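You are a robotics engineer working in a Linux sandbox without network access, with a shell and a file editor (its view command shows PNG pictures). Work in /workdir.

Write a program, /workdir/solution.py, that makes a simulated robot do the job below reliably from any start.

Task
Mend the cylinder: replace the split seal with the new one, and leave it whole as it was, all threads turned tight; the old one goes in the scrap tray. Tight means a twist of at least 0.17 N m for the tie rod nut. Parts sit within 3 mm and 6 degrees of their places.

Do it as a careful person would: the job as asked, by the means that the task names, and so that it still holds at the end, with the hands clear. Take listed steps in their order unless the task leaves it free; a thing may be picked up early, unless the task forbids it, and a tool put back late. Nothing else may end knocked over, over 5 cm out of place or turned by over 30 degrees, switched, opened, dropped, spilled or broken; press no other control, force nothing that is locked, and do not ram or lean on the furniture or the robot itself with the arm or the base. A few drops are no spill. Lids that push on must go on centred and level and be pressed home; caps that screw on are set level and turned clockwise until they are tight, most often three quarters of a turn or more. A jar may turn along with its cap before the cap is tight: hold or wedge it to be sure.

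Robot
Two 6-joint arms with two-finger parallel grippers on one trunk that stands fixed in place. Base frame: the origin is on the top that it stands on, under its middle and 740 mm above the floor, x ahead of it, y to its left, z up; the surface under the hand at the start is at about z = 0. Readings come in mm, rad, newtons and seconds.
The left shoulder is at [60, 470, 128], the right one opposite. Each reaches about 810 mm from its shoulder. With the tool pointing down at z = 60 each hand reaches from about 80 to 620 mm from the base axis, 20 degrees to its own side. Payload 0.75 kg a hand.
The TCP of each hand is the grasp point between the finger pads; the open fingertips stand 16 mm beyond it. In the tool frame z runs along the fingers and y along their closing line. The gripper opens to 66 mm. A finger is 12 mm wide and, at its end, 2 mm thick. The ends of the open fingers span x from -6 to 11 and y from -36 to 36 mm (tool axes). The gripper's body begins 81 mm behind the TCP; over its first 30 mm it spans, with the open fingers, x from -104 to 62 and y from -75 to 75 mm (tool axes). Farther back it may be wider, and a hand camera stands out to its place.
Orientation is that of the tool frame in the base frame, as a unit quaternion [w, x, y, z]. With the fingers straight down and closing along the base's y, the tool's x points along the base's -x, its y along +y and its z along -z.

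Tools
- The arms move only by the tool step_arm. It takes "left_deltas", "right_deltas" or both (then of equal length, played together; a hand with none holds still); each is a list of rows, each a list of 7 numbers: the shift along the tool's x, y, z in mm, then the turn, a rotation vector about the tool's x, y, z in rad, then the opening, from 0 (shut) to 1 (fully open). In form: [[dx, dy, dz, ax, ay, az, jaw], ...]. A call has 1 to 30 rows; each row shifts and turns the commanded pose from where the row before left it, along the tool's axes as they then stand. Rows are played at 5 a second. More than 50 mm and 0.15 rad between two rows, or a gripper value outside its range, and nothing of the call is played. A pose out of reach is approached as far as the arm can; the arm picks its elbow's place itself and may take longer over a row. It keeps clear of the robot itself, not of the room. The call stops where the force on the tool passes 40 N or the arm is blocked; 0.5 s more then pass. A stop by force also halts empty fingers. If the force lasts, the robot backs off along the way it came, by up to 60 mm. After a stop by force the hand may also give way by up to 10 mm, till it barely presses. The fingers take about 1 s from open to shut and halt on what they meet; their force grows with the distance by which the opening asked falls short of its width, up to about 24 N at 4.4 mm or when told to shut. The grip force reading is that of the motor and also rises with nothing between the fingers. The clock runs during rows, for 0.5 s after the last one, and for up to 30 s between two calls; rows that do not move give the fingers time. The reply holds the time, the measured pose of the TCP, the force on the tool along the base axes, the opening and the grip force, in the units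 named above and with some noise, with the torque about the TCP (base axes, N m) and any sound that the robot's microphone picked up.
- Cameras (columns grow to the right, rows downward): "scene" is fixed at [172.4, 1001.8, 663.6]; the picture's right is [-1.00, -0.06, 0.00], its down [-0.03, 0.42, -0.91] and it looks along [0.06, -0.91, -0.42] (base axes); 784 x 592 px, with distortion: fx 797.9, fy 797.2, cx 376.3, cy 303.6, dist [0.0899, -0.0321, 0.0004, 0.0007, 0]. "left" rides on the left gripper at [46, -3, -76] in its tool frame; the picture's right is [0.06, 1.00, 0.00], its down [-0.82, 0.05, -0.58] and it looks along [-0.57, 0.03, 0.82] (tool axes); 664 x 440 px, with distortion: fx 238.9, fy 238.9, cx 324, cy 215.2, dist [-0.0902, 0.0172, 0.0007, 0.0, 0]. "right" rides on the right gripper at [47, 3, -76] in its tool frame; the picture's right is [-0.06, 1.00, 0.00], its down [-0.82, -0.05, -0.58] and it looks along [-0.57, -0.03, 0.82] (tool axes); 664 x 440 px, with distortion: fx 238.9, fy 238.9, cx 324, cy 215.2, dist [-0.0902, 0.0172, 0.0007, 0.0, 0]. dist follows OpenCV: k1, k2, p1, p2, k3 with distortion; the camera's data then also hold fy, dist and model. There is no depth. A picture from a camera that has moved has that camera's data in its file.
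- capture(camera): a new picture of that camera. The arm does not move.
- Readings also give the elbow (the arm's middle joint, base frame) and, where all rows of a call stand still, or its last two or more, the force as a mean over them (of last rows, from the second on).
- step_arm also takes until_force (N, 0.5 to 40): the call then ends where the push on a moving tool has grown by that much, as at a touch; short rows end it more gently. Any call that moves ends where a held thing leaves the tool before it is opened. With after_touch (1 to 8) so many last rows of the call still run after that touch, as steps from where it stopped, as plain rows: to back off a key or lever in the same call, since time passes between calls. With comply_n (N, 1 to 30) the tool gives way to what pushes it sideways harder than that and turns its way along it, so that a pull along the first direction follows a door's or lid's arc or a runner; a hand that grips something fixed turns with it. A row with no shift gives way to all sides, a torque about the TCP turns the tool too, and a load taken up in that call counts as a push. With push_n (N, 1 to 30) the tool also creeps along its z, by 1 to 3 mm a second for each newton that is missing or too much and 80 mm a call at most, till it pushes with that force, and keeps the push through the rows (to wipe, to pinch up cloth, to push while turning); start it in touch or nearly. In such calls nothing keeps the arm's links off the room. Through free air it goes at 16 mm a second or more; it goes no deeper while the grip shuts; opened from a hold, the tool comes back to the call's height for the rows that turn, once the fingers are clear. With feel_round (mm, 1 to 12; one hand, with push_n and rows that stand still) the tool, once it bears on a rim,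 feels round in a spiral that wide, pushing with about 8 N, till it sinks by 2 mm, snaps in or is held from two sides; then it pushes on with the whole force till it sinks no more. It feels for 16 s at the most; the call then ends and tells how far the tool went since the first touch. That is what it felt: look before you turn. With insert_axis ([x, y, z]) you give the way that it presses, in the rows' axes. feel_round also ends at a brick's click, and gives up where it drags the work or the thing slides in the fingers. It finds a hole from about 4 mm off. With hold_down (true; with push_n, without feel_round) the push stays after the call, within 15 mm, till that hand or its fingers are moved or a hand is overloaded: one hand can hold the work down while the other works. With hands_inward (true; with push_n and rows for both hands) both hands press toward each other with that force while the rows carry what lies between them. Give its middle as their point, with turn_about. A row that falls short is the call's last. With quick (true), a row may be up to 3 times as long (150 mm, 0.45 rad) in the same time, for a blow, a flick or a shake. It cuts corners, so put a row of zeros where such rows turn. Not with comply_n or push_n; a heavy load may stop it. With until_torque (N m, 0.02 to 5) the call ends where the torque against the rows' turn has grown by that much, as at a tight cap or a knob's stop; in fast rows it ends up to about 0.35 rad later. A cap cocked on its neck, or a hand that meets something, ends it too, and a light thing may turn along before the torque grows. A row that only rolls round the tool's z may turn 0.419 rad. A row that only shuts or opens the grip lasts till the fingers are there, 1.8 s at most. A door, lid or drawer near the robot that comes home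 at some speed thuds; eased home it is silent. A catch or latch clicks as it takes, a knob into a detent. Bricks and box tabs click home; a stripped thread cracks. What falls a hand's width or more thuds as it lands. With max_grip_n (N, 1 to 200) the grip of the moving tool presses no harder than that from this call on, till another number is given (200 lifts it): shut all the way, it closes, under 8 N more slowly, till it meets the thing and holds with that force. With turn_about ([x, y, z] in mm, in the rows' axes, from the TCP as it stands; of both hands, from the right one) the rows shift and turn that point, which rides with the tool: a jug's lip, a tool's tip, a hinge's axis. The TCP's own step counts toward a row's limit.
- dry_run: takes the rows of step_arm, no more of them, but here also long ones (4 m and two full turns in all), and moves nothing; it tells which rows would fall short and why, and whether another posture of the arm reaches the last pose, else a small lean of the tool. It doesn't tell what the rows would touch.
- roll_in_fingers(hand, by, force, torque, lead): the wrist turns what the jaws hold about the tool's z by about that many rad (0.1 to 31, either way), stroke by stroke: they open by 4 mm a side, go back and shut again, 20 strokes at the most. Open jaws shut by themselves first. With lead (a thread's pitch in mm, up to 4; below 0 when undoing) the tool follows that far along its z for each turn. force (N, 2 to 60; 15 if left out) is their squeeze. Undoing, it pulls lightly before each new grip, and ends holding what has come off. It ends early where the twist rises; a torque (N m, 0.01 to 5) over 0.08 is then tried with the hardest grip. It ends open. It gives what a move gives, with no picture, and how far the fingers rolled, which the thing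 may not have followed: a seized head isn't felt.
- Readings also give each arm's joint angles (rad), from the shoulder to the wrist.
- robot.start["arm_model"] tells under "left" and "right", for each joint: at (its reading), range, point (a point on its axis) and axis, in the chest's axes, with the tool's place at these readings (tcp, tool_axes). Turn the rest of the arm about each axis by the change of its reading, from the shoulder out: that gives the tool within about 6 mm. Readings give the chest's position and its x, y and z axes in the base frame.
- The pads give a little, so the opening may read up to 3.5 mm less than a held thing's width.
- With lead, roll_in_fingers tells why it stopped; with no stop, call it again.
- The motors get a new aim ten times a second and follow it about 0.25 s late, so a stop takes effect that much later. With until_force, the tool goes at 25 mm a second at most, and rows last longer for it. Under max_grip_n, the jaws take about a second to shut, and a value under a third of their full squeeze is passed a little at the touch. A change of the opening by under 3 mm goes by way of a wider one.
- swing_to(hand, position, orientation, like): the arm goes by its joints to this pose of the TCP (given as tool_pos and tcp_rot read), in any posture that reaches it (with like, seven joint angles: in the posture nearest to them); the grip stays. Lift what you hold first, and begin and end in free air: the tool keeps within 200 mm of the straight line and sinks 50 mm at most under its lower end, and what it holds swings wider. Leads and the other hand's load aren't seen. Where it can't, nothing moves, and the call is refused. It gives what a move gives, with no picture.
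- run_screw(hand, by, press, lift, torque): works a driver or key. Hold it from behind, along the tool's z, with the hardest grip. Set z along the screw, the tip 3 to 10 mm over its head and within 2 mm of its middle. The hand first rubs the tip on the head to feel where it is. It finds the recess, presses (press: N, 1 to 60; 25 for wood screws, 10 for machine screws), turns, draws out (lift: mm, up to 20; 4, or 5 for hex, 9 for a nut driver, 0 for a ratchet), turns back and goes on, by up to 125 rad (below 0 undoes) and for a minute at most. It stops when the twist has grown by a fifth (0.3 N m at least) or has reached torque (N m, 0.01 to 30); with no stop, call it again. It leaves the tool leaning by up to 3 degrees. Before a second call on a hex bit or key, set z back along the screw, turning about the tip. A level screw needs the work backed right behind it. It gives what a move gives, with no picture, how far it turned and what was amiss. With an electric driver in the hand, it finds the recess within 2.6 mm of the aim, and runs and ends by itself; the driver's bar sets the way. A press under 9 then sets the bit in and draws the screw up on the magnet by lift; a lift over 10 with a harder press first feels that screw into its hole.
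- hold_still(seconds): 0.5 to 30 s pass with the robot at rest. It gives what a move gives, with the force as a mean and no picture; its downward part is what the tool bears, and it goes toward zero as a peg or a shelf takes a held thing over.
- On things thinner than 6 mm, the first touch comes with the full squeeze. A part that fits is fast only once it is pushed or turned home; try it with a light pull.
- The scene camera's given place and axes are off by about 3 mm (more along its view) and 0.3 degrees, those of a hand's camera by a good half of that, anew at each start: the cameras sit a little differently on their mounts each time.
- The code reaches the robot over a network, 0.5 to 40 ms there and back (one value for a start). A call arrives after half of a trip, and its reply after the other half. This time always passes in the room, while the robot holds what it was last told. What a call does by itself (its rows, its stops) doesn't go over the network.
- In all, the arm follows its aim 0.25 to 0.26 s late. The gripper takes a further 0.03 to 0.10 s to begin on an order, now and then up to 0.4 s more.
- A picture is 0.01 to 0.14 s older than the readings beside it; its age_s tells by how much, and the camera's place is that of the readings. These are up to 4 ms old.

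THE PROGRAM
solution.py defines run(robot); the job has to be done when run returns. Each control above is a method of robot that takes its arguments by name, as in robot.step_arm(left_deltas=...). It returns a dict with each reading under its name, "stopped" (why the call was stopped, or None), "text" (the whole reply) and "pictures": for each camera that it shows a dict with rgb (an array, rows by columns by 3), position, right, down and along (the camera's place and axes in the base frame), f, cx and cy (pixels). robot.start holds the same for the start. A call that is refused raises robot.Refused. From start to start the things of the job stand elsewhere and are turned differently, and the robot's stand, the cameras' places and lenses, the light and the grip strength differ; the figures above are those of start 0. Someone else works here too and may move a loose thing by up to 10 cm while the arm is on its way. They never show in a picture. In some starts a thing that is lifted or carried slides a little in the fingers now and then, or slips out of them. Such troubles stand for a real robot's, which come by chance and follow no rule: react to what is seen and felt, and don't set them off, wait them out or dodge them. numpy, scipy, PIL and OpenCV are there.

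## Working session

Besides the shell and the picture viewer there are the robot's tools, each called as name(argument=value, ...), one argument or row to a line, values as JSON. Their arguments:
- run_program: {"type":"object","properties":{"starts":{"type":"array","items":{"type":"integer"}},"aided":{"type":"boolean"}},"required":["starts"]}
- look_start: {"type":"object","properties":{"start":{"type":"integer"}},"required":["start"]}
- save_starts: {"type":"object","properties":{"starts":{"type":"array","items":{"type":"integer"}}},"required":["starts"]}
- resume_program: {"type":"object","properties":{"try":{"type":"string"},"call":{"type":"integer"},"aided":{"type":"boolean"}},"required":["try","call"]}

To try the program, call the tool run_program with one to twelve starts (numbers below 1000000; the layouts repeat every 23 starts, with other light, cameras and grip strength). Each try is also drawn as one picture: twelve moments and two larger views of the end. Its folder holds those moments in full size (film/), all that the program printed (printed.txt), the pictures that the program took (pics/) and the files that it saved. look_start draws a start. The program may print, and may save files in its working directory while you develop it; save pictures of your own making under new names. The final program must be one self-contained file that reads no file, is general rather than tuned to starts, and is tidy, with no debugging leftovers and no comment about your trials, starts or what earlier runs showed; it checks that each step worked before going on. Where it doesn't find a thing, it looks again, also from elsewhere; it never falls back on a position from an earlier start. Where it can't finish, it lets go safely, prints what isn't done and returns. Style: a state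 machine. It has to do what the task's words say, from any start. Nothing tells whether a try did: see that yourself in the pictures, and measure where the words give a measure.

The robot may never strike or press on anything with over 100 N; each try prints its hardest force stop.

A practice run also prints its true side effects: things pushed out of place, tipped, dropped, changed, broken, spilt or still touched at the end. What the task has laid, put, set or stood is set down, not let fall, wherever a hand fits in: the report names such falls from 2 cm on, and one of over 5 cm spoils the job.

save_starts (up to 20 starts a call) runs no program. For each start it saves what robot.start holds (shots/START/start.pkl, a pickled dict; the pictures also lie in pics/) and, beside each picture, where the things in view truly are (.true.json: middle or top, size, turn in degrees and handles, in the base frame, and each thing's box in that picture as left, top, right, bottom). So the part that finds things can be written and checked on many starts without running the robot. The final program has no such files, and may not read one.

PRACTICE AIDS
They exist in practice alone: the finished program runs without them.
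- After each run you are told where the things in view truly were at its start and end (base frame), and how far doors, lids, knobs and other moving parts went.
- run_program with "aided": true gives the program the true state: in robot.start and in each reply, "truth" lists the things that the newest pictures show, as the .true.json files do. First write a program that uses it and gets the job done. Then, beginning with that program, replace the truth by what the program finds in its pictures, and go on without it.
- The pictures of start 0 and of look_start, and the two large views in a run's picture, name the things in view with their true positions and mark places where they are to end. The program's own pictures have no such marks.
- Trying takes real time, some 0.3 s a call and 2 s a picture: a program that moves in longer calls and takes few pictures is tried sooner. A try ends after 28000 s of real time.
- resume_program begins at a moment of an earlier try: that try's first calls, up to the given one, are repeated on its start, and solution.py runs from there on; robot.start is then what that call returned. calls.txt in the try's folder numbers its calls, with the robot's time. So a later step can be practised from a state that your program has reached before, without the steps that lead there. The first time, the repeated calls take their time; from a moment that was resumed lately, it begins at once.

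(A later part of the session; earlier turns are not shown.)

```bash
cd /workdir && cat src/d_arm.py src/e_bench.py
```

```text
# --------------------------------------------------------------------------------------
# One arm: its kinematics, the error of its readings, and motion that allows for friction
# --------------------------------------------------------------------------------------

DOWN = np.diag([-1.0, 1.0, -1.0])
FULL_OPENING = 66.0


def hand_axes(heading, tilt=0.0):
    """The tool pointing down, then leant by tilt so that it points toward the heading."""
    return rot(Z * heading) @ rot(-Y * tilt) @ DOWN


def cross_matrix(v):
    return np.cross(np.eye(3), v)


def between(a, b, share):
    return nudged(a, share * difference(b, a))


class Chain:
    """The arm's joints, from the model that the robot gives."""

    def __init__(self, start, side):
        model = start["arm_model"][side]
        self.used = [i for i, axis in enumerate(model["axis"]) if np.linalg.norm(axis) > 0.5]
        chest = pose(start["chest position"], nearest_rotation(np.array(start["chest axes"]).T))
        self.rest = np.array(model["at"])[self.used]
        self.limits = np.array(model["range"])[self.used]
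        self.points = apply(chest, np.array(model["point"])[self.used])
        self.axes = unit(np.array(model["axis"])[self.used]) @ chest[:3, :3].T
        self.tool = chest @ pose(model["tcp"], nearest_rotation(np.array(model["tool_axes"]).T))

    def forward(self, angles):
        """The tool's pose and the Jacobian."""
        T, axes, points = np.eye(4), [], []
        for axis, point, turn in zip(self.axes, self.points, angles - self.rest):
            axes.append(T[:3, :3] @ axis)
            points.append(apply(T, point))
            R = rot(axis * turn)
            T = T @ pose(point - R @ point, R)
        T, axes = T @ self.tool, np.array(axes)
        return T, np.hstack([np.cross(axes, T[:3, 3] - np.array(points)), axes]).T

    def inverse(self, goal, angles):
        """The joint angles for a pose, near the given ones; None if it is out of reach."""
        scale = np.array([1, 1, 1, 200, 200, 200])
        for _ in range(40):
            T, J = self.forward(angles)
            miss, J = difference(goal, T) * scale, J * scale[:, None]
            if abs(miss).max() < 0.01:
                within = (angles > self.limits[:, 0] + 0.03) & (angles < self.limits[:, 1] - 0.03)
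                return angles if within.all() else None
            step = np.linalg.solve(J.T @ J + 4 * np.eye(6), J.T @ miss)
            angles = angles + step * min(1, 0.4 / abs(step).max())
        return None


class PoseError:
    """A Kalman filter for the step from the tool's pose as read to its true pose.

    Its state: joint offsets, joint sag under gravity, a shift of the world, a shift of the tool, and
    a remainder that wanders as the arm moves."""

    SPREAD = np.r_[0.012, 0.012, 0.015, 0.03, 0.03, 0.04, [0.01] * 6, 7, 7, 2, 0.003, 0.003, 0.01,
                   0.7, 0.7, 0.7, 0.003, 0.003, 0.003]
    REMAINDER = np.array([0.8, 0.8, 0.8, 0.006, 0.006, 0.006])

    def __init__(self, chain):
        self.chain = chain
        self.state = np.zeros(30)
        self.covariance = np.diag(np.r_[self.SPREAD, self.REMAINDER] ** 2)

    def design(self, angles):
        T, J = self.chain.forward(angles)
        weight_at = T[:3, :3] @ [-15, 0, -110]
        levers = J.T @ np.r_[-Z, np.cross(weight_at, -Z)]
        world, tool = np.eye(6), np.kron(np.eye(2), T[:3, :3])
        world[:3, 3:] = -cross_matrix(T[:3, 3] - [250, 0, 0])
        return np.hstack([J, J * levers / [400, 400, 300, 60, 60, 15], world, tool, np.eye(6)])

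    def at(self, angles):
        return self.design(angles) @ self.state

    def doubt(self, angles):
        H = self.design(angles)
        return H @ self.covariance @ H.T

    def wander(self, distance):
        kept = np.exp(-distance / 500 - 0.01)
        self.state[24:] *= kept
        self.covariance[24:] *= kept
        self.covariance[:, 24:] *= kept
        self.covariance[24:, 24:] += np.diag((1 - kept ** 2) * self.REMAINDER ** 2)

    def learn(self, angles, change, covariance):
        """Takes in that the error at these angles is now known to differ by change, with this covariance."""
        H, before = self.design(angles), self.doubt(angles)
        gain = self.covariance @ H.T @ np.linalg.inv(before)
        self.state += gain @ change
        self.covariance += gain @ (covariance - before) @ gain.T


class Trouble(Exception):
    """A step did not work out."""


class OutOfReach(Trouble):
    pass


class Arm:
    PLAY = np.array([3.2, 15.0, 8.5, 3.0, 5.0, 3.0]) / 1000     # how far a command leads a moving joint
    STICK = np.array([4.5, 21.0, 12.0, 5.5, 8.0, 5.0]) / 1000   # the lead at which a joint breaks loose
    JERK = np.array([1.0, 3.5, 1.6, 2.0, 2.5, 2.0]) / 1000      # how far off it then comes to rest

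    def __init__(self, robot, side):
        self.robot, self.side = robot, side
        self.chain = Chain(robot.start, side)
        self.sense = np.sign(self.chain.axes[0][2])     # the left arm's joints count the other way
        self.error = PoseError(self.chain)
        self.angles = self.chain.rest
        self.lead = np.zeros(6)
        self.read(robot.start)
        self.jaw = min(self.opening, FULL_OPENING)
        self.mount = inv(self.tool) @ View(robot.start["pictures"][side]).reported

    def read(self, reply):
        side, before = self.side, self.angles
        w, *vector = unit(np.array(reply[side + "_tcp_rot"], float))
        vector = np.array(vector)
        told = pose(reply[side + "_tool_pos"], np.eye(3) + 2 * cross_matrix(vector) @ (w * np.eye(3) + cross_matrix(vector)))
        angles = np.array(reply[side + "_joint angles"])[self.chain.used]
        T, J = self.chain.forward(angles)
        weights = np.array([0.05] * 3 + [0.0008] * 3) ** -2.0
        self.angles = angles + np.linalg.solve((J.T * weights) @ J + np.eye(6) / 0.0006 ** 2,
                                               J.T @ (weights * difference(told, T)))
        self.opening = float(reply[side + "_width"])
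        self.force, self.moment = np.array(reply[side + "_ft_force"]), np.array(reply[side + "_moment"])
        self.grip_force = float(reply[side + "_grasp_force"])
        self.stopped, self.reply = reply.get("stopped"), reply
        self.error.wander(abs(self.angles - before) @ [400, 400, 300, 200, 200, 60])
        return self.angles - before

    @property
    def tool(self):
        """The best estimate of the tool's true pose."""
        return self.tool_at(self.angles)

    @property
    def twist(self):
        """The last joint's angle, clockwise as the hand sees it."""
        return self.angles[5] * self.sense

    def bearing(self, T):
        """The heading from the shoulder to a place."""
        return float(np.arctan2(*(T[:2, 3] - self.chain.points[0][:2])[::-1]))

    def angles_for(self, goal, near):
        for _ in range(2):
            near = self.chain.inverse(nudged(goal, -self.error.at(near)), near)
            if near is None:
                raise OutOfReach(f"the {self.side} hand cannot reach {goal[:3, 3].round()}")
        return near

    def climb(self, angles, height):
        """Joint angles that take the tool straight up from a posture, or else by the shoulder alone.

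        Tells also whether the way is straight."""
        try:
            path = self.line(angles, raised(self.tool_at(angles), height), 20)
            if path[-1][2] > 0.5:
                return path, True
        except OutOfReach:
            pass
        return [angles + np.eye(6)[1] * height / self.chain.forward(angles)[1][2, 1]], False

    def rows(self, commands):
        """The rows that take the command through these joint angles."""
        poses = [self.chain.forward(angles)[0] for angles in (self.angles + self.lead, *commands)]
        changes = [inv(before) @ after for before, after in zip(poses, poses[1:])]
        return [[*T[:3, 3], *rot_log(T[:3, :3]), self.jaw / FULL_OPENING] for T in changes]

    def play(self, path, touching=False, **options):
        """Moves through a list of joint angles, each command leading its joint by the play.

        In free air, a joint that has slid some way shows anew where its friction lies."""
        previous, lead, run, commands = self.angles, self.lead, np.zeros(6), []
        for angles in path:
            step = np.where(abs(angles - previous) > 0.0002, angles - previous, 0)
            way = np.sign(step)
            lead = np.where(way != 0, way * np.maximum(way * lead, self.PLAY), lead)
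            run = np.where(run * way < 0, 0, run) + step
            previous = previous + step
            commands.append(previous + lead)
        self.send(self.rows(commands), **options)
        lead, sliding = commands[-1] - self.angles, np.sign(run) * self.PLAY
        if not touching:
            blend = sliding + 0.5 * (lead - sliding).clip(-self.PLAY, self.PLAY)
            lead = np.where(abs(run) > 2 * self.PLAY, blend, lead).clip(-self.STICK, self.STICK)
        self.lead = lead * (not self.stopped)
        if self.stopped:
            raise Trouble(self.stopped)

    def send(self, rows, **options):
        rows = [[float(value) for value in row] for row in rows]
        return self.read(self.robot.step_arm(**{self.side + "_deltas": rows}, **options))

    def posture(self, goal):
        """Joint angles for a pose, elbow up and wrist bent down."""
        shoulder = self.chain.points[0]
        bearing = np.arctan2(*(goal[:2, 3] - 230 * goal[:2, 2] - shoulder[:2])[::-1])
        twist = wrapped(bearing - yaw_of(goal))
        angles = np.array([bearing * self.sense, 0.2, 1.7, 0, 1.2, twist * self.sense])
        seed = self.chain.forward(angles)[0]
        for share in (0.5, 1):
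            angles = self.angles_for(between(seed, goal, share), angles)
        if angles[4] < 0.2 or not 0.45 < angles[2] < 2.95:
            raise OutOfReach(f"the {self.side} arm is ill placed at {goal[:3, 3].round()}")
        return angles

    def tool_at(self, angles):
        return nudged(self.chain.forward(angles)[0], self.error.at(angles))

    def line(self, angles, goal, pace):
        """Joint angles along the straight line from these to a pose, pace millimetres apart."""
        here, path = self.tool_at(angles), [angles]
        step = difference(goal, here)
        count = int(max(np.linalg.norm(step[:3]) / pace, np.linalg.norm(step[3:]) / 0.1)) + 1
        for k in range(1, count + 1):
            path.append(self.angles_for(between(here, goal, k / count), path[-1]))
        return path[1:]

    def sweep(self, first, last, pace):
        """Joint angles from one posture to another, all joints moving evenly."""
        speeds = [self.chain.forward(angles)[1] @ (last - first) for angles in (first, (first + last) / 2, last)]
        count = int(max(max(np.linalg.norm(v[:3]) / pace, np.linalg.norm(v[3:]) / 0.1) for v in speeds)) + 1
        return list(np.linspace(first, last, count + 1)[1:])

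    def follow(self, path, **options):
        """Plays a path of any length."""
        path = path + path[-1:]
        for k in range(0, len(path), 30):
            self.play(path[k:k + 30], **options)

    def move(self, goal, pace=20.0, **options):
        self.follow(self.line(self.angles, goal, pace), **options)

    def settle(self, goal, point=(0, 0, 0), within=(0.6, 0.6, 2.5), angle=0.015, tries=6):
        """Creeps to the goal, until the given point of the tool is within the given misses."""
        allowed = np.r_[within, angle, angle, angle]
        for _ in range(tries):
            tool = self.tool
            miss = difference(goal @ pose(point), tool @ pose(point))
            if (abs(miss) < allowed).all():
                return True
            J = self.chain.forward(self.angles)[1]
            J[:3] -= cross_matrix(tool[:3, :3] @ np.asarray(point, float)) @ J[3:]
            step = self.gentlest_step(J / allowed[:, None], miss / allowed)
            self.play([self.angles + step * share for share in (0.7, 1, 1)])
        return False

    def gentlest_step(self, J, miss):
        """Of all sets of joints to move, the one that should leave the least miss; reversals are rough."""
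        best, best_cost = None, np.inf
        for choice in range(1, 64):
            joints = [j for j in range(6) if choice >> j & 1]
            step = np.zeros(6)
            step[joints] = np.linalg.lstsq(J[:, joints], miss, rcond=None)[0]
            roughness = (step != 0) * (0.6 * self.JERK + 0.05 * abs(np.sign(step) * self.PLAY - self.lead))
            cost = np.sum((miss - J @ step) ** 2) + np.sum((J * roughness) ** 2)
            if cost < best_cost:
                best, best_cost = step, cost
        return best

    def relax(self, goal=None):
        """Takes the lead off the joints, so that they creep toward the goal or not at all."""
        angles = self.angles if goal is None else self.angles_for(goal, self.angles)
        self.send(self.rows([angles]))
        self.lead = angles - self.angles

    def set_jaw(self, opening, **options):
        self.jaw = min(opening, FULL_OPENING)
        self.lead = self.lead - self.send([[0, 0, 0, 0, 0, 0, self.jaw / FULL_OPENING]], **options)

    def roll(self, angle, pause=0, **options):
        """Turns the last joint alone, clockwise for a positive angle, then rests some rows. Tells how far it went."""
        count, jaw = int(abs(angle) / 0.41) + 1, self.jaw / FULL_OPENING
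        moved = self.send([[0, 0, 0, 0, 0, angle / count, jaw]] * count + [[0] * 6 + [jaw]] * pause, **options)
        self.lead = np.r_[self.lead[:5] - moved[:5], np.sign(moved[5]) * self.PLAY[5]] * (not self.stopped)
        return abs(moved[5])

    def look(self):
        view = View(self.robot.capture(camera=self.side)["pictures"][self.side])
        self.place_view(view)
        return view

    def place_view(self, view):
        tool = self.tool
        view.camera = tool @ self.mount
        Fingers(self.opening).hide(view, tool)

    def calibrate(self, view):
        """Finds where the camera sits on the hand from the outline of the open fingers."""
        view.camera, view.hidden[:] = self.mount, 0
        fit = Fit([view], [Fingers(self.opening)], np.eye(4), [2.5] * 3 + [0.003] * 3, search=12)
        if fit.support > 0.6:
            self.mount = inv(fit.pose) @ self.mount
        self.place_view(view)
        return fit.support > 0.6

    def locate(self, view, solids, T, others=(), search=8):
        """Corrects the tool's pose by a fixed body in the view. Gives the fit, or None if it is not seen."""
        to_body = -np.eye(6)
        to_body[:3, 3:] = cross_matrix(T[:3, 3] - self.tool[:3, 3])
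        fit = Fit([view], solids, T, to_body @ self.error.doubt(self.angles) @ to_body.T, others, search)
        if fit.support < 0.5 or fit.count < 40:
            return None
        to_tool = np.linalg.inv(to_body)
        change = difference(T @ inv(fit.pose) @ self.tool, self.tool)
        self.error.learn(self.angles, change, to_tool @ np.linalg.inv(fit.information) @ to_tool.T)
        self.place_view(view)
        return fit
# --------------------------------------------------------------------------------------
# The room on the bench
# --------------------------------------------------------------------------------------


def hand_points(opening):
    """Points on the hand's surface, in the tool's frame."""
    points = []
    for back in np.arange(0, 97, 12.0):
        for x in (max(-2 - 0.36 * back, -24), min(9 + 0.2 * back, 24)):
            for y in (opening / 2, opening / 2 + min(1.5 + 0.42 * back, 30)):
                points += [(x, y, 16 - back), (x, -y, 16 - back)]
    for (x0, x1), half, (z0, z1) in (((-104, 62), 75, (-111, -81)), ((-104, 50), 50, (-260, -111))):
        axes = [np.linspace(a, b, int((b - a) / 17) + 2) for a, b in ((x0, x1), (-half, half), (z0, z1))]
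        grid = np.stack(np.meshgrid(*axes), -1).reshape(-1, 3)
        points += list(grid[((grid == grid.min(0)) | (grid == grid.max(0))).any(1)])
    return np.array(points)


def circle(radius, count=16):
    angles = np.arange(count) * 2 * np.pi / count
    return radius * np.c_[np.cos(angles), np.sin(angles)]


def column(corners, top):
    """Points round an upright body over these corners."""
    return np.vstack([np.c_[corners, np.full(len(corners), z)] for z in (0, top / 2, top)])


class Room:
    """How high things stand on the bench, cell by cell, and how far points keep from them."""

    CELL, STEP, HEADROOM, UNSEEN = 4.0, 5.0, 6.0, 268.0
    CORNER, SHAPE, LEVELS = np.array([-160.0, -720.0]), (220, 360), 90

    def __init__(self, heights=None):
        self.heights = np.zeros(self.SHAPE, np.float32) if heights is None else heights.copy()
        self.field = None

    def cells(self, points):
        return np.round((points[..., :2] - self.CORNER) / self.CELL).astype(np.int32)

    def mask(self, corners):
        mask = np.zeros(self.SHAPE, np.uint8)
        return cv2.fillConvexPoly(mask, cv2.convexHull(self.cells(corners)[:, ::-1].copy()), 1) > 0

    def add(self, points):
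        """Stands the hull of these points on the bench."""
        mask = self.mask(points)
        self.heights[mask] = np.maximum(self.heights[mask], points[:, 2].max())
        self.field = None

    def bounds(self, view, bare):
        """For each cell, the least height at which the view shows bare bench behind it."""
        places = np.indices(self.SHAPE).reshape(2, -1).T * self.CELL + self.CORNER
        bounds = np.full(len(places), self.UNSEEN, np.float32)
        for height in (190, 140, 100, 70, 45, 25, 12, 0):
            points = apply(inv(view.camera), np.c_[places, np.full(len(places), height)])
            pixels = view.pixels(points)
            u, v = np.round(pixels).astype(int).clip(0, [view.width - 1, view.height - 1]).T
            bounds[(points[:, 2] > 50) & view.shows(pixels) & bare[v, u]] = height
        return bounds.reshape(self.SHAPE)

    def carve(self, views, known):
        """Takes the heights that two views vouch for, leaving out the known things, given by their hulls."""
        bounds = []
        for view in views:
            bare = np.uint8((colour_layers(view)["bench"] > 0.5) & (view.rgb.max(2) < 243))
            bare = cv2.erode(cv2.morphologyEx(bare, cv2.MORPH_OPEN, np.ones((5, 5))), np.ones((3, 3)))
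            for hull in known:
                if apply(inv(view.camera), hull)[:, 2].min() > 50 and hull[:, 2].max() < 30:
                    outline = cv2.convexHull(np.int32(view.project(hull)))
                    cv2.polylines(cv2.fillConvexPoly(bare, outline, 1), [outline], True, 1, 9)
            bounds.append(self.bounds(view, bare > 0))
        self.heights = np.sort(bounds, axis=0)[1]
        for hull in known:
            self.heights[cv2.dilate(np.uint8(self.mask(hull)), np.ones((5, 5))) > 0] = 0
        self.heights = cv2.morphologyEx(self.heights, cv2.MORPH_OPEN, np.ones((3, 3)))
        self.heights = cv2.morphologyEx(self.heights, cv2.MORPH_CLOSE, np.ones((7, 7)))
        self.lean_back()

    def lean_back(self):
        """What is tall at the far side of the bench is a leaflet, which faces the robot and leans away from it."""
        for i in range(self.cells(np.array([300, 0]))[0], self.SHAPE[0]):
            before = cv2.dilate(self.heights[i - 1:i], np.ones((1, 1 + 2 * (i % 2))))[0]
            self.heights[i] = np.minimum(self.heights[i], np.maximum(before, 40) + 1.7 * self.CELL)
        self.field = None

    def clearance(self, points):
        """The least level distance from each set of points to what stands as high as they are."""
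        if self.field is None:
            tops = np.where(self.heights > 0, self.heights + self.HEADROOM, -1)
            self.field = np.array([cv2.distanceTransform(np.uint8(tops < level * self.STEP), cv2.DIST_L2, 5)
                                   for level in range(self.LEVELS)]).clip(0, 100) * self.CELL
        i, j = np.moveaxis(self.cells(points).clip(0, np.array(self.SHAPE) - 1), -1, 0)
        return self.field[(points[..., 2] / self.STEP).astype(int).clip(0, self.LEVELS - 1), i, j].min(-1)
```

```bash
cd /workdir && cat src/f_search.py src/g_cell.py | head -c 29900
```

```text
# --------------------------------------------------------------------------------------
# Searching a picture for a thing by its colours
# --------------------------------------------------------------------------------------


def ramp(values, none, full):
    return ((values - none) / (full - none)).clip(0, 1).astype(np.float32)


def colour_layers(view):
    """How much each pixel looks like each material, judged against the colour of the bench."""
    red, green, blue = cv2.split(np.log(cv2.GaussianBlur(view.rgb.astype(np.float32), (0, 0), 1) + 8))
    tones = cv2.merge([red - green, blue - green, (red + green + blue) / 3])
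    pixels = np.mgrid[4:view.width:8, 4:view.height:8].reshape(2, -1).T
    ground = view.on_level(pixels, 0)
    samples = tones[pixels[:, 1], pixels[:, 0]]
    near = view.shows(pixels) & (abs(ground[:, :2] - [250, 0]) < [300, 550]).all(1)
    greenish = (abs(samples[:, :2] - [-0.12, -0.05]) < [0.2, 0.22]).all(1) & (samples[:, 2] > 3.7)
    if (near & greenish).sum() > 30:
        samples = samples[near & greenish]
    bench = np.array([np.percentile(samples[:, 0], 30), *np.median(samples[:, 1:], axis=0)])
    for _ in range(4):
        misses = np.linalg.norm(samples[:, :2] - bench[:2], axis=1)
        bench = np.median(samples[misses <= max(0.05, misses.min())], axis=0)
    redder, bluer, lighter = cv2.split(tones - bench.astype(np.float32))
    slope = np.sqrt(view.slopes[0] ** 2 + view.slopes[1] ** 2).max(2)
    return {"bench": ramp(np.hypot(redder, 0.6 * bluer), 0.085, 0.045) * ramp(lighter, -1.2, -0.9),
            "blue": ramp(bluer - redder, 0.2, 0.4), "bright blue": ramp(bluer - redder, 0.6, 1.0),
            "warm": ramp(redder - bluer, 0.45, 0.8), "orange": ramp(redder, 0.3, 0.5) * ramp(bluer, -0.1, -0.3),
            "dark": ramp(lighter, -0.5, -1.0) * ramp(abs(redder - bluer), 0.6, 0.4), "edge": saturate(slope)}


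def ring(inner, outer):
    return lambda x, y: (inner <= np.hypot(x, y)) & (np.hypot(x, y) <= outer)


def frame(half_x, half_y, inner, outer):
    """The band that lies from inner to outer beyond a rectangle."""
    def inside(x, y):
        beyond = np.maximum(abs(x) - half_x, abs(y) - half_y)
        return (inner <= beyond) & (beyond <= outer)
    return inside


class Pattern:
    """Patches of colour that give a thing away. Each is a weight, a layer, a height and a level shape.

    They lie within radius of its middle and are tried every step millimetres, at each of the turns;
    a score under least means that it is not there."""

    def __init__(self, radius, step, turns, least, *patches):
        self.radius, self.step, self.turns, self.least, self.patches = radius, step, turns, least, patches

    def candidates(self, view, around, reach, count=3):
        """The likeliest places on the bench within reach of a point, best first: (score, pose)."""
        layers, step = colour_layers(view), self.step
        offsets = np.arange(-reach - self.radius, reach + self.radius + step, step)
        grid = np.stack(np.meshgrid(around[0] + offsets, around[1] + offsets, indexing="ij"), -1)
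        x, y = np.mgrid[-self.radius:self.radius + 0.1:step, -self.radius:self.radius + 0.1:step]
        maps = [self.level_map(view, layers[layer], grid, height) for _, layer, height, _ in self.patches]
        scores = np.zeros((len(self.turns), *grid.shape[:2]), np.float32)
        for score, turn in zip(scores, self.turns):
            for (weight, _, _, shape), (values, seen) in zip(self.patches, maps):
                kernel = np.float32(shape(x * np.cos(turn) + y * np.sin(turn), y * np.cos(turn) - x * np.sin(turn)))
                total, share = (cv2.filter2D(m, -1, kernel / kernel.sum()) for m in (values, seen))
                score += weight * total / np.maximum(share, 0.7 if weight > 0 else 0.05)
        best, found = scores.max(0), []
        best[np.linalg.norm(grid - around[:2], axis=2) > reach] = -1
        for _ in range(count):
            i, j = np.unravel_index(best.argmax(), best.shape)
            found.append((float(best[i, j]), pose([*grid[i, j], 0], rot(Z * self.turns[scores[:, i, j].argmax()]))))
            best[np.linalg.norm(grid - grid[i, j], axis=2) < 0.6 * self.radius] = -1
        return found

    @staticmethod
    def level_map(view, layer, grid, height):
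        points = apply(inv(view.camera), np.dstack([grid, np.full(grid.shape[:2], height)]))
        pixels = view.pixels(points)
        seen = np.float32(view.shows(pixels.reshape(-1, 2)).reshape(grid.shape[:2]) & (points[..., 2] > 20))
        return cv2.remap(layer, np.float32(pixels), None, cv2.INTER_LINEAR) * seen, seen


CYLINDER_LOOKS = Pattern(96, 4, np.radians(np.arange(-90, 90, 7.5)), 0.45,
                         (0.7, "blue", 10, frame(60, 80, -18, -2)), (-0.7, "blue", 5, frame(60, 80, 7, 16)),
                         (-0.3, "bright blue", 10, frame(60, 80, -18, -2)), (0.25, "warm", 143, ring(0, 13)),
                         (0.3, "dark", 145, lambda x, y: np.hypot(abs(x) - 28, abs(y) - 28) < 9))
TRAY_LOOKS = Pattern(92, 4, np.radians(np.arange(-90, 90, 5)), 0.55,
                     (1, "orange", 16, frame(65, 55, -25, 0)), (-1, "orange", 16, frame(65, 55, 2, 12)))
NEW_SEAL_LOOKS, OLD_SEAL_LOOKS = (Pattern(40, 2.5, [0], 0.5, (1, layer, 10, ring(14, 23)), (-1, layer, 7, ring(33, 40)))
                                  for layer in ("bright blue", "warm"))
NUT_LOOKS = Pattern(30, 2, [0], 0.5, (1, "dark", 11, ring(0, 11)), (-1, "dark", 11, ring(23, 30)))
HEAD_LOOKS = Pattern(60, 2, np.radians(np.arange(-45, 45, 7.5)), 0.6,
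                     (0.6, "warm", 37, ring(6, 14)), (-0.6, "warm", 37, ring(27, 33)),
                     (0.8, "edge", 22.5, frame(38, 38, -1.2, 1.2)), (-0.3, "bench", 22.5, frame(38, 38, -12, -2)))
BARREL_LOOKS = Pattern(39, 1.5, [0], 0.12, (1.5, "edge", 79.3, ring(24, 29)), (-1, "edge", 79.3, ring(17, 21)),
                       (-1, "edge", 79.3, ring(33, 38)))
# --------------------------------------------------------------------------------------
# The parts, and what is known of the whole work place
# --------------------------------------------------------------------------------------


@dataclass(frozen=True, eq=False)
class Kind:
    """What a sort of part looks like, how it is held and how it goes on the cylinder."""
    solids: list
    looks: Pattern
    corners: np.ndarray     # its outline from above
    height: float
    seat: float             # the height of its foot on the cylinder
    width: float            # the opening that is read when it is held
    opening: float          # the opening with which the fingers pass it on the cylinder
    contact: float          # the height on it at which the pads hold
    pad: tuple              # the same point in the tool's frame
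    tilt: float             # the lean of the hand
    slant: float            # the hand's heading on the cylinder, give or take quarter turns; None for any
    hover: float            # how far over its seat it is free
    gates: tuple            # how far over its seat it meets a narrow place
    rest: float = 0.0       # how far over its seat it comes to rest when it is put on
    details: tuple = ()     # further solids, which show only from as near as the fingers


PAD = (3.5, 0, 10)
NUT_KIND = Kind(NUT, NUT_LOOKS, circle(11.5), 22, 132, 21.4, 28.7, 17, (0, 0, 10), 0.0, None, 34, (11,), 7, NUT_FACE)
HEAD_KIND = Kind(HEAD, HEAD_LOOKS, box(50, 50, 24), 40, 110, 29.6, 42, 32, PAD, 0.25, None, 84, (64, 49, 28.5))
BARREL_KIND = Kind(BARREL, BARREL_LOOKS, circle(28.5), 80, 34, 55.3, 66, 62, PAD, 0.15, 0.0, 163, (140, 72, 30))
NEW_SEAL_KIND, OLD_SEAL_KIND = (
    Kind(solids, looks, circle(24.5), 14, 50, 47.2, 54, 11, (3, 0, 11), 0.97, np.pi / 4, 138, (124, 64, 15))
    for solids, looks in ((NEW_SEAL, NEW_SEAL_LOOKS), (OLD_SEAL, OLD_SEAL_LOOKS)))
WHOLE = (BASE + placed(BARREL, pose(Z * BARREL_KIND.seat)) + placed(HEAD, pose(Z * HEAD_KIND.seat))
         + [solid for corner in TIE_RODS for solid in placed(NUT, pose([*corner, NUT_KIND.seat]))])
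FIXED_HULLS = (column(box(60, 80), 13), column(box(38, 54), 34), column(box(32, 32), 146), column(circle(8), 174))
MAST_HULLS = (column(circle(50), 110), column(box(80, 28, at=(-76, 0)), 440))
TRAY_HULL, TRAY_FLOOR = column(box(66, 56), 22), 4.0
PITCH, THREAD = 1.25, 7.0       # of the nuts: rise per turn, and rise until they are off
SEATED = 2.5                    # the most that a part on its seat may seem to stand over it
LEAN_BACK, LEAN_ON = -0.6, 0.97  # how far a hand at the bench can lean each way: a quarter turn in all
FALLEN_NUTS = [pose(Z * 11, rot(Z * turn) @ rot(Y * lean)) @ pose(-Z * 11)
               for lean, turn in ((np.pi, 0), *((np.pi / 2, k * np.pi / 6) for k in range(12)))]


def fallen(T):
    return T[2, 2] < 0.7


def lying(T):
    return abs(T[2, 2]) < 0.7


def azimuth(T):
    """The way that the top of a lying part points."""
    return float(np.arctan2(T[1, 2], T[0, 2]))


class Where(Enum):
    MOUNTED = auto()
    HELD = auto()
    ON_BENCH = auto()
    SCRAPPED = auto()
    LOST = auto()


class Part:
    def __init__(self, name, kind, cylinder, at=(0, 0)):
        self.name, self.kind = name, kind
        self.home = self.pose = cylinder @ pose([*at, kind.seat])
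        self.where = Where.MOUNTED
        self.hull = column(kind.corners, kind.height)
        self.in_hand = None     # its pose in the tool's frame while it is held
        self.taken_at = None    # the tool's pose when it was gripped
        self.heading = None     # that of the hand that set it down
        self.port = None        # the side of the head that has the port
        self.tight = kind is NUT_KIND

    @property
    def rise(self):
        return self.pose[2, 3] - self.home[2, 3]

    @property
    def middle(self):
        return self.pose @ pose(Z * self.kind.height / 2)

    @property
    def clear(self):
        """How far over the grip the fingertips are clear of it."""
        return self.kind.height - self.hold(self.pose)[0] + 14

    def hold(self, place):
        """The height on it and the point of the tool at which it is held when it rests at a place."""
        return (self.kind.height / 2 + 1, PAD) if fallen(place) else (self.kind.contact, self.kind.pad)

    def grip(self, place, heading, tilt=None):
        """The tool's pose that grips the part where it rests at a place."""
        axes = hand_axes(heading, self.kind.tilt if tilt is None else tilt)
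        contact, pad = self.hold(place)
        return pose(apply(place, Z * contact), axes) @ pose(-np.array(pad))

    def carried_to(self, place, heading=None):
        """The tool's pose that brings the held part to a place, turned there so that the hand has the heading."""
        tool = place @ inv(self.in_hand)
        if heading is None:
            return tool
        return pose(place[:3, 3], rot(Z * (heading - yaw_of(tool))) @ place[:3, :3]) @ inv(self.in_hand)

    def lowered_on(self, spot, heading, tilt=None):
        """The tool's pose at which the held part touches down on a spot.

        If no tilt is given, the part stands upright, or as near to that by quarter turns as the hand can lean."""
        if tilt is None:
            tilts = np.arctan2(-self.in_hand[0, 2], -self.in_hand[2, 2]) + np.array([0, -1, 1, -2, 2]) * np.pi / 2
            tilt = next(t for t in tilts if LEAN_BACK - 0.25 < t < LEAN_ON + 0.25).clip(LEAN_BACK - 0.05, LEAN_ON + 0.03)
        axes = hand_axes(heading, tilt)
        hull = apply(pose(R=axes) @ self.in_hand, self.hull)
        return pose(spot - [*hull[:, :2].mean(0), hull[:, 2].min()], axes)

    def at_rest(self, T, ground=0.0):
        """The pose in which it comes to rest from T on level ground: upright, on its side or on its top."""
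        if not fallen(T):
            return upright(T, ground)
        half, lean = self.kind.height / 2, round(lean_of(T) / (np.pi / 2)) * np.pi / 2
        return pose([*apply(T, Z * half)[:2], ground + half], rot(Z * azimuth(T)) @ rot(Y * lean)) @ pose(-Z * half)


class Cell:
    """The arms, the bench and the parts: where all is, and the moves and looks that the job is made of."""

    FLOOR, SAG = 90.0, 8.0      # how high a hand crosses the bench, and how far it and its load may hang under that

    def __init__(self, robot):
        self.robot = robot
        self.arms = [Arm(robot, side) for side in ("left", "right")]
        self.fixtures = Room()
        self.cylinder = self.tray = self.held = None
        self.parts = []

    def room(self, without=None):
        room = Room(self.fixtures.heights)
        if self.tray is not None and without is not self.tray:
            room.add(apply(self.tray, TRAY_HULL))
        for part in self.parts:
            if part is not without and part.where in (Where.MOUNTED, Where.ON_BENCH):
                room.add(apply(part.pose, part.hull))
        return room

    def map_bench(self, views):
        """Maps all that stands on the bench and has no part in the job."""
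        known = [MAST_HULLS[0], apply(self.cylinder, FIXED_HULLS[0])]
        known += [apply(part.pose, part.hull) for part in self.parts if part.where is Where.ON_BENCH]
        known += [] if self.tray is None else [apply(self.tray, TRAY_HULL)]
        self.fixtures.carve(views, known)
        for hull in (*MAST_HULLS, *(apply(self.cylinder, hull) for hull in FIXED_HULLS)):
            self.fixtures.add(hull)

    def in_tray(self, T):
        return self.tray is not None and (abs(apply(inv(self.tray), T[:3, 3])[:2]) < [55, 45]).all()

    def ground(self, T):
        """The height of the level ground under a place: the base plate, the tray or the bench."""
        if (abs(apply(inv(self.cylinder), T[:3, 3])[:2]) < [60, 80]).all():
            return 10.0
        return TRAY_FLOOR if self.in_tray(T) else 0.0

    def assembly(self, without=None):
        """The solids of the cylinder as it now stands, in its own frame."""
        solids = BASE + placed(ROD, pose(Z * ROD_SEAT))
        for part in self.parts:
            if part is not without and part.where is Where.MOUNTED:
                solids = solids + placed(part.kind.solids, inv(self.cylinder) @ part.pose)
        return solids

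    # Moving

    @staticmethod
    def lookout(arm, y=400, z=300):
        """A pose over the arm's own side of the bench, from which its camera looks at the middle."""
        side = np.sign(arm.chain.points[0][1])
        return pose([250, side * y, z], hand_axes(-side * np.pi / 2))

    def hover(self, arm, y, z):
        """Takes an arm from one of its lookouts, or from where it starts, straight to another."""
        self.arm = arm
        arm.follow(arm.sweep(arm.angles, arm.posture(self.lookout(arm, y, z)), 30))

    def tour(self):
        """Leads each hand in over the middle of the bench and back, with halts for looking."""
        for arm in self.arms:
            for y, z in ((400, 300), (230, 290), (60, 280)):
                self.hover(arm, y, z)
                yield arm
            self.hover(arm, 400, 300)

    def withdraw(self, arm):
        self.arm = arm
        if np.linalg.norm(difference(self.lookout(arm), arm.tool)[:3]) > 25:
            self.travel(self.lookout(arm))

    def use(self, arm):
        """Makes this the working arm, with the other one out of its way."""
        for other in self.arms:
            if other is not arm:
                self.withdraw(other)
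        self.arm = arm

    def route(self, goal):
        """A way for the hand up, across and down to the goal, no higher than is needed; or None."""
        arm, room, points = self.arm, self.room(), hand_points(self.arm.opening)
        if self.held:
            points = np.vstack([points, apply(self.held.in_hand, self.held.hull)])
        try:
            ladders = [[arm.angles], [arm.posture(goal)]]
        except OutOfReach:
            return None
        floor, best, best_merit = min(apart(arm.tool, goal), self.FLOOR), None, 2.5
        bent = [[], []]
        for level in np.arange(min(arm.tool[2, 3], goal[2, 3]), 350, 15):
            for ladder, off_plumb in zip(ladders, bent):
                height = level - arm.tool_at(ladder[-1])[2, 3]
                if height > 3:
                    rungs, straight = arm.climb(ladder[-1], height)
                    ladder += rungs
                    off_plumb += rungs if off_plumb or not straight else []
            ups, downs = ladders
            across = arm.sweep(ups[-1], downs[-1], 30)
            tools = [arm.tool_at(angles) for angles in (ups[-1], *across)]
            tools += [between(a, b, 0.5) for a, b in zip(tools, tools[1:])]
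            swept = np.vstack([apply(tool, points) for tool in tools]) - Z * self.SAG
            gap = min(room.clearance(apply(arm.tool_at(angles), points)) for angles in (*bent[0], *bent[1], ups[-1]))
            gap = min(gap, room.clearance(swept), 16)
            merit = gap + 0.001 * min(swept[:, 2].min(), floor)
            if merit > best_merit:
                best, best_merit = ups[1:] + across + downs[-2::-1], merit
            if gap == 16 and swept[:, 2].min() >= floor:
                break
        return best

    def travel(self, goal):
        path = self.route(goal)
        if path is None:
            raise Trouble(f"the {self.arm.side} hand has no free way to {goal[:3, 3].round()}")
        self.arm.follow(path)

    def rise(self, height, pace=10):
        self.arm.move(raised(self.arm.tool, height), pace)

    # Holding

    def holds(self, part):
        return abs(self.arm.opening - part.kind.width) < 3.5

    def take(self, part):
        """Shuts the fingers on a part."""
        arm = self.arm
        arm.relax()
        arm.set_jaw(0)
        if not self.holds(part):
            opening = arm.opening
            arm.set_jaw(part.kind.opening)
            raise Trouble(f"the fingers shut to {opening:.0f} mm, not on the {part.name}")
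        part.in_hand = inv(arm.tool) @ part.pose
        part.in_hand[1, 3] -= apply(part.in_hand, Z * part.hold(part.pose)[0])[1]
        part.where, part.taken_at, self.held = Where.HELD, arm.tool, part

    def let_go(self, where, place, opening):
        part, self.held = self.held, None
        part.where, part.pose, part.heading = where, place, yaw_of(self.arm.tool)
        self.arm.relax()
        self.arm.set_jaw(opening)

    @property
    def load(self):
        """The pose of the held part."""
        return self.arm.tool @ self.held.in_hand

    @property
    def load_rise(self):
        return self.load[2, 3] - self.held.home[2, 3]

    @property
    def load_is_over_seat(self):
        return apart(self.load, self.held.home) < 12

    # Looking

    def sight(self, search=8, needed=False):
        """Takes a picture with the working hand, and corrects by it where the hand and its load are."""
        view, others = self.arm.look(), []
        if self.held:
            if not self.holds(self.held):
                raise Trouble(f"the {self.held.name} has left the fingers")
            self.see_load(view)
            others = [(self.held.kind.solids, self.load)]
        for reach in (search, 30) if needed else (search,):
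            if self.arm.locate(view, self.assembly(), self.cylinder, others, reach):
                return view
        if needed:
            raise Trouble("the cylinder is not seen as it should be")
        return view

    def see_load(self, view):
        """Finds how the held part lies in the fingers, where it may slide down and swing about the pads."""
        part, tool, guess = self.held, self.arm.tool, self.load
        solids, others = [*part.kind.solids, *part.kind.details], [(self.assembly(), self.cylinder)]
        to_nudge = np.kron(np.eye(2), tool[:3, :3])
        to_nudge[:3, 3:] = -cross_matrix(guess[:3, 3] - apply(tool, part.kind.pad)) @ tool[:3, :3]
        spread = to_nudge @ np.diag(np.square([2, 1, 3, 0.015, 0.08, 0.03])) @ to_nudge.T

        def fit(drop, swing):
            start = raised(nudged(guess, to_nudge @ [0, 0, 0, 0, swing, 0]), -drop)
            return Fit([view], solids, start, spread, others, search=6)
        best = fit(0, 0)
        if best.support < 0.72:
            slid = max((fit(drop, swing) for drop in (0, 4, 8) for swing in (0, -0.14, 0.14)), key=lambda f: f.support)
            best = slid if slid.support > best.support + 0.06 else best
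        if best.support > 0.45:
            part.in_hand = inv(tool) @ best.pose

    def rod_follows(self, view):
        """Whether the piston rod has come up with the held seal."""
        others = [(self.held.kind.solids, self.load), (BASE, self.cylinder)]
        stayed, lifted = (Fit([view], ROD, T, [1, 1, 1, 0.01, 0.01, 0.001], others, search=3)
                          for T in (raised(self.cylinder, ROD_SEAT), self.load @ pose(Z * (ROD_SEAT - self.held.kind.seat))))
        return lifted.support > stayed.support + 0.15

    def see_mounted(self, view, part, rises):
        """Looks for a part on the cylinder, at about these heights over its seat. Tells whether it was found."""
        others = [(self.assembly(part), self.cylinder)]
        fit = max((Fit([view], part.kind.solids, raised(part.home, rise), [1, 1, 3, 0.02, 0.02, 0.03], others, search=6)
                   for rise in rises), key=lambda f: f.support)
        if fit.support < 0.5 or fit.count < 15:
            return False
        rise = fit.pose[2, 3] - part.home[2, 3]
        part.where, part.pose = Where.MOUNTED, raised(part.home, rise * (rise > SEATED))
        return True

    def see_cylinder(self, view):
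        """Looks for the whole cylinder. From then on, places are reckoned from where this view shows it."""
        for score, guess in CYLINDER_LOOKS.candidates(view, np.array([280, 0]), 450):
            if score > CYLINDER_LOOKS.least:
                fit = Fit([view], WHOLE, guess, [8, 8, 3, 0.004, 0.004, 0.1], search=8)
                if fit.support > 0.55:
                    self.cylinder = upright(fit.pose)
                    view.camera = self.cylinder @ inv(fit.pose) @ view.camera
                    return True
        return False

    def see_tray(self, views, around, reach):
        found = [TRAY_LOOKS.candidates(view, around[:2, 3], reach, 1)[0] for view in views]
        score, place = max(found, key=lambda candidate: candidate[0])
        if score > TRAY_LOOKS.least:
            self.tray = place
        return score > TRAY_LOOKS.least

    def tray_is_there(self, view):
        """Whether the view shows the tray's floor all round the place of its middle."""
        floor = np.vstack([circle(radius, 24) for radius in (15, 30, 42)])
        pixels = view.project(apply(self.tray, np.c_[floor, np.full(len(floor), TRAY_FLOOR)]))
        u, v = np.round(pixels[view.shows(pixels)]).astype(int).T
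        layers = colour_layers(view)
        return len(u) > 15 and layers["orange"][v, u].mean() > 0.5 and layers["bench"][v, u].mean() < 0.15

    def see_in_tray(self, view, seal):
        fit = Fit([view], [Round(24, 0, 14, ANY, "th", bore=13)], upright(seal.pose, TRAY_FLOOR),
                  [8, 8, 2, 0.03, 0.03, 0.001], search=30)
        return fit.support > 0.45 and fit.count > 20 and self.in_tray(fit.pose)

    def see_standing(self, views, part, reach):
        """Looks for a part on the bench, at its place and within reach of it. Tells whether it was found."""
        kind, others = part.kind, [(self.assembly(), self.cylinder)]
        twins = [other.middle for other in self.parts
                 if other is not part and other.kind is kind and other.where is Where.ON_BENCH]

        def fitted(view, guess):
            turn = 0.2 if fallen(guess) else 0.12 if kind is HEAD_KIND else 0.001
            return Fit([view], kind.solids, part.at_rest(guess, self.ground(guess)), [5, 5, 2.5, 0.015, 0.015, turn],
                       others, search=14)

        def confirmed(view, guess):
            fit = fitted(view, guess)
            if kind is NUT_KIND and fit.support < 0.8:
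                under = pose([*apply(fit.pose, Z * kind.height / 2)[:2], 0])
                fit = max(fit, *(fitted(view, under @ T) for T in (np.eye(4), *FALLEN_NUTS)), key=lambda f: f.support)
            middle = fit.pose @ pose(Z * kind.height / 2)
            if fit.support < 0.55 or fit.count < 20 or any(apart(middle, twin) < 14 for twin in twins):
                return False
            turn = wrapped(4 * (yaw_of(fit.pose) - yaw_of(part.pose))) / 4
            standing = pose(fit.pose[:3, 3], rot(Z * (yaw_of(part.pose) + turn)))
            part.pose, part.where = fit.pose if fallen(fit.pose) else standing, Where.ON_BENCH
            if kind is HEAD_KIND:
                self.see_port(view, part)
            return True
        if part.where is Where.ON_BENCH and confirmed(views[-1], part.pose):
            return True
        found = [(score, view, place) for view in views
                 for score, place in kind.looks.candidates(view, part.pose[:2, 3], reach, 5) if score > kind.looks.least]
        return any(confirmed(view, place) for _, view, place in sorted(found, key=lambda candidate: -candidate[0]))

    @staticmethod
    def see_port(view, head):
        """Tells the four sides of the head apart by the blue collar of its port."""
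        blue, shares = colour_layers(view)["blue"], []
        collar = np.mgrid[46:52, -7:8:2, 14:22:2].reshape(3, -1).T
        for side in range(4):
            pixels = view.project(apply(head.pose @ pose(R=rot(Z * side * np.pi / 2)), collar))
            u, v = np.round(pixels[view.shows(pixels)]).astype(int).T
            shares.append(blue[v, u].sum() / len(collar))
        side = int(np.argmax(shares))
        if shares[side] > 0.12 and sorted(shares)[-2] < 0.04:
            head.port = side if head.port is None else head.port
            head.pose = head.pose @ pose(R=rot(Z * (side - head.port) * np.pi / 2))
```

```bash
cd /workdir && cat src/h_plan.py
```

```text
# --------------------------------------------------------------------------------------
# Choosing arms, grips and places
# --------------------------------------------------------------------------------------

HEADINGS = np.radians(np.arange(-180, 180, 15))
SCRAP_TILT = 0.6


@dataclass
class Grip:
    cost: float
    arm: Arm
    heading: float
    tilt: float


def cheapest(grips):
    return min((grip for grip in grips if grip and grip.cost < np.inf), key=lambda grip: grip.cost, default=None)


def strain(arm, *goals):
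    """How awkward the worst of these poses is for an arm; infinite if one is out of reach."""
    worst = 0.0
    for goal in goals:
        try:
            _, _, elbow, roll, pitch, twist = arm.posture(goal)
        except OutOfReach:
            return np.inf
        worst = max(worst, 4 * max(0, 1.1 - elbow) + 2 * max(0, elbow - 2.4) + 0.5 * abs(roll)
                    + 4 * max(0, 0.7 - pitch) + 0.2 * abs(twist) + 3 * max(0, abs(twist) - 2.4))
    return worst


def crowding(room, tool, opening):
    """How near the hand comes to other things; infinite if it would meet one."""
    gap = room.clearance(apply(tool, hand_points(opening)))
    return np.inf if gap < 4 else 0.15 * max(0, 24 - gap)


def wide_opening(part):
    return min(FULL_OPENING, part.kind.width + 15)


class Planner:
    def __init__(self, cell):
        self.cell = cell
        self.reserved = np.empty((0, 3))    # points that the hand will need when the seals are changed

    def surroundings(self):
        """The room without the cylinder, within which the hand works by fixed, narrow ways."""
        room = self.cell.room()
        room.heights[room.mask(apply(self.cell.cylinder, column(box(62, 62), 0)))] = 0
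        return room

    def at_cylinder(self, part, arm):
        """The best grip of this arm for taking a part off the cylinder or putting it on."""
        kind, room = part.kind, self.surroundings()
        headings = [arm.bearing(part.home)]
        if kind.slant is not None:
            headings = wrapped(yaw_of(self.cell.cylinder) + kind.slant + np.arange(4) * np.pi / 2)
        grips = []
        for heading in headings:
            tool = part.grip(part.home, heading)
            cost = crowding(room, tool, kind.opening) + strain(arm, tool, raised(tool, kind.hover))
            grips.append(Grip(cost, arm, heading, kind.tilt))
        return cheapest(grips)

    def on_bench(self, part, place, arm, room, tilt, extra=lambda heading: 0.0, headings=HEADINGS):
        """The best grip of this arm on a part that rests at a place; extra is a further cost of each heading."""
        grips, best = [], None
        for heading in headings:
            aside = abs(wrapped(heading - arm.bearing(place)))
            if aside < 2.7:
                cost = crowding(room, part.grip(place, heading, tilt), wide_opening(part)) + 0.1 * aside
                grips.append(Grip(cost - 0.5 * (heading == part.heading), arm, heading, tilt))
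        for grip in sorted(grips, key=lambda grip: grip.cost):
            if grip.cost < (best.cost if best else np.inf):
                tool = part.grip(place, grip.heading, tilt)
                grip.cost += strain(arm, tool, raised(tool, 70))
                grip.cost += extra(grip.heading) if grip.cost < np.inf else 0
                best = cheapest([best, grip])
        return best

    def at_tray(self, seal, arm):
        tray = self.cell.tray
        return self.on_bench(seal, raised(tray, 14), arm, self.cell.room(tray), SCRAP_TILT)

    def removal(self, part):
        """The grip for taking a part off; for the old seal, by an arm that also reaches the tray if one does."""
        grips = [self.at_cylinder(part, arm) for arm in self.cell.arms]
        for grip in filter(None, grips) if part.kind is OLD_SEAL_KIND else ():
            onward = self.at_tray(part, grip.arm)
            grip.cost += onward.cost if onward else 10
        grip = cheapest(grips)
        if not grip:
            raise Trouble(f"neither hand can get at the {part.name}")
        return grip

    def fitting(self, part):
        """The heading with which the part goes on the cylinder as it is now held, or None."""
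        arm = self.cell.arm
        grip = self.at_cylinder(part, arm)
        if not grip:
            return None
        tool = part.carried_to(part.home, None if part.kind is HEAD_KIND else grip.heading)
        lean = np.pi - lean_of(tool)
        if abs(lean - grip.tilt) > 0.12 or strain(arm, tool, raised(tool, part.kind.hover)) == np.inf:
            return None
        return yaw_of(tool)

    def direct(self, part, place):
        """The grip on a part on the bench with which it can go straight to where it belongs, if there is one."""
        room, grips = self.cell.room(part), []
        headings = (*HEADINGS, *([] if part.heading is None else [part.heading]))
        for arm in self.cell.arms:
            goal = self.at_tray(part, arm) if part.kind is OLD_SEAL_KIND else self.at_cylinder(part, arm)

            def onward(heading):
                if part.kind is not HEAD_KIND:
                    return goal.cost
                tool = part.grip(part.home, heading + yaw_of(part.home) - yaw_of(place))
                return strain(arm, tool, raised(tool, part.kind.hover))
            if goal:
                grips.append(self.on_bench(part, place, arm, room, goal.tilt, onward, headings))
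        return cheapest(grips)

    def righting(self, part, place):
        """The grip on a fallen part from which leaning the hand the other way turns it a quarter toward upright."""
        room, top = self.cell.room(part), azimuth(place)
        return cheapest(self.on_bench(part, place, arm, room, tilt, headings=[heading] if lying(place) else HEADINGS)
                        for arm in self.cell.arms for tilt, heading in ((LEAN_BACK, top), (LEAN_ON, top + np.pi)))

    def fetching(self, part, place):
        return self.righting(part, place) if fallen(place) else self.direct(part, place)

    def shifting(self, part):
        """Any grip on a part, to move it to where there is more room; the hand leans only if it has to."""
        room, place = self.cell.room(part), part.pose
        headings = azimuth(place) + np.array([0, np.pi]) if lying(place) else HEADINGS
        return cheapest(self.on_bench(part, place, arm, room, tilt, lambda heading: 2 * abs(tilt), headings)
                        for arm in self.cell.arms for tilt in (0.0, 0.5, LEAN_ON))

    def reserve(self, old_seal, new_seal):
        """Keeps room free for the leaning hand that changes the seals."""
        removal = self.removal(old_seal)
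        wanted = [(old_seal.home, removal), (self.cell.tray, self.at_tray(old_seal, removal.arm)),
                  (new_seal.pose, self.direct(new_seal, new_seal.pose))]
        self.reserved = np.vstack([apply(old_seal.grip(place, grip.heading, grip.tilt), hand_points(FULL_OPENING))
                                   for place, grip in wanted if grip])

    def free_spots(self, part, room):
        """Spots on the bench with room for a part, the handiest for the working arm first."""
        radius = np.linalg.norm(part.kind.corners, axis=1).max()
        spots = np.mgrid[60:560:15, -560:561:15, 0:1].reshape(3, -1).T.astype(float)
        space = room.clearance(spots[:, None]) - radius
        low = self.reserved[self.reserved[:, 2] < part.kind.height + 25]
        if len(low):
            space = np.minimum(space, np.linalg.norm(spots[:, None, :2] - low[::3, :2], axis=2).min(1) - radius)
        reach = np.linalg.norm(spots[:, :2] - self.cell.arm.chain.points[0][:2], axis=1)
        merit = (np.minimum(space, 50) - 0.06 * np.linalg.norm(spots - self.cell.cylinder[:3, 3], axis=1)
                 - 0.3 * np.maximum(0, abs(reach - 360) - 90))
        merit[space < 12] = -np.inf
        chosen = []
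        while len(chosen) < 40 and merit.max() > -np.inf:
            chosen.append(spots[merit.argmax()])
            merit[np.linalg.norm(spots - chosen[-1], axis=1) < 25] = -np.inf
        return chosen

    def parking(self, part):
        """A spot for the held part, if possible one from which it is easily fetched again, and the hand's heading."""
        arm, room = self.cell.arm, self.cell.room()
        spots = self.free_spots(part, room)
        for to_set, to_fetch in ((1.5, 4), (3, 8), (8, None)):
            for spot in spots:
                for heading in arm.bearing(pose(spot)) + np.array([0, 0.5, -0.5, 1, -1, 1.5, -1.5]):
                    tool = part.lowered_on(spot, heading)
                    if crowding(room, tool, wide_opening(part)) + strain(arm, tool, raised(tool, 60)) > to_set:
                        continue
                    place = part.at_rest(tool @ part.in_hand)
                    grip = to_fetch and self.fetching(part, place)
                    if (not to_fetch or grip and grip.cost < to_fetch) and self.cell.route(raised(tool, 25)):
                        return spot, heading
                    if not lying(place):
                        break
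        raise Trouble(f"there is no room to set the {part.name} down")

    def viewpoint(self, place):
        """An arm and a pose from which its camera looks down on a place, or None."""
        room, arms = self.cell.room(), [self.cell.arm] if self.cell.held else self.cell.arms
        for height in (270, 230, 190):
            for arm in sorted(arms, key=lambda a: np.linalg.norm(a.chain.points[0] - place[:3, 3])):
                for back in (60, 0, 120):
                    tool = pose([*place[:2, 3], height], hand_axes(arm.bearing(place))) @ pose(X * back)
                    if crowding(room, tool, FULL_OPENING) + strain(arm, tool) < 1.8:
                        return arm, tool
        return None
```

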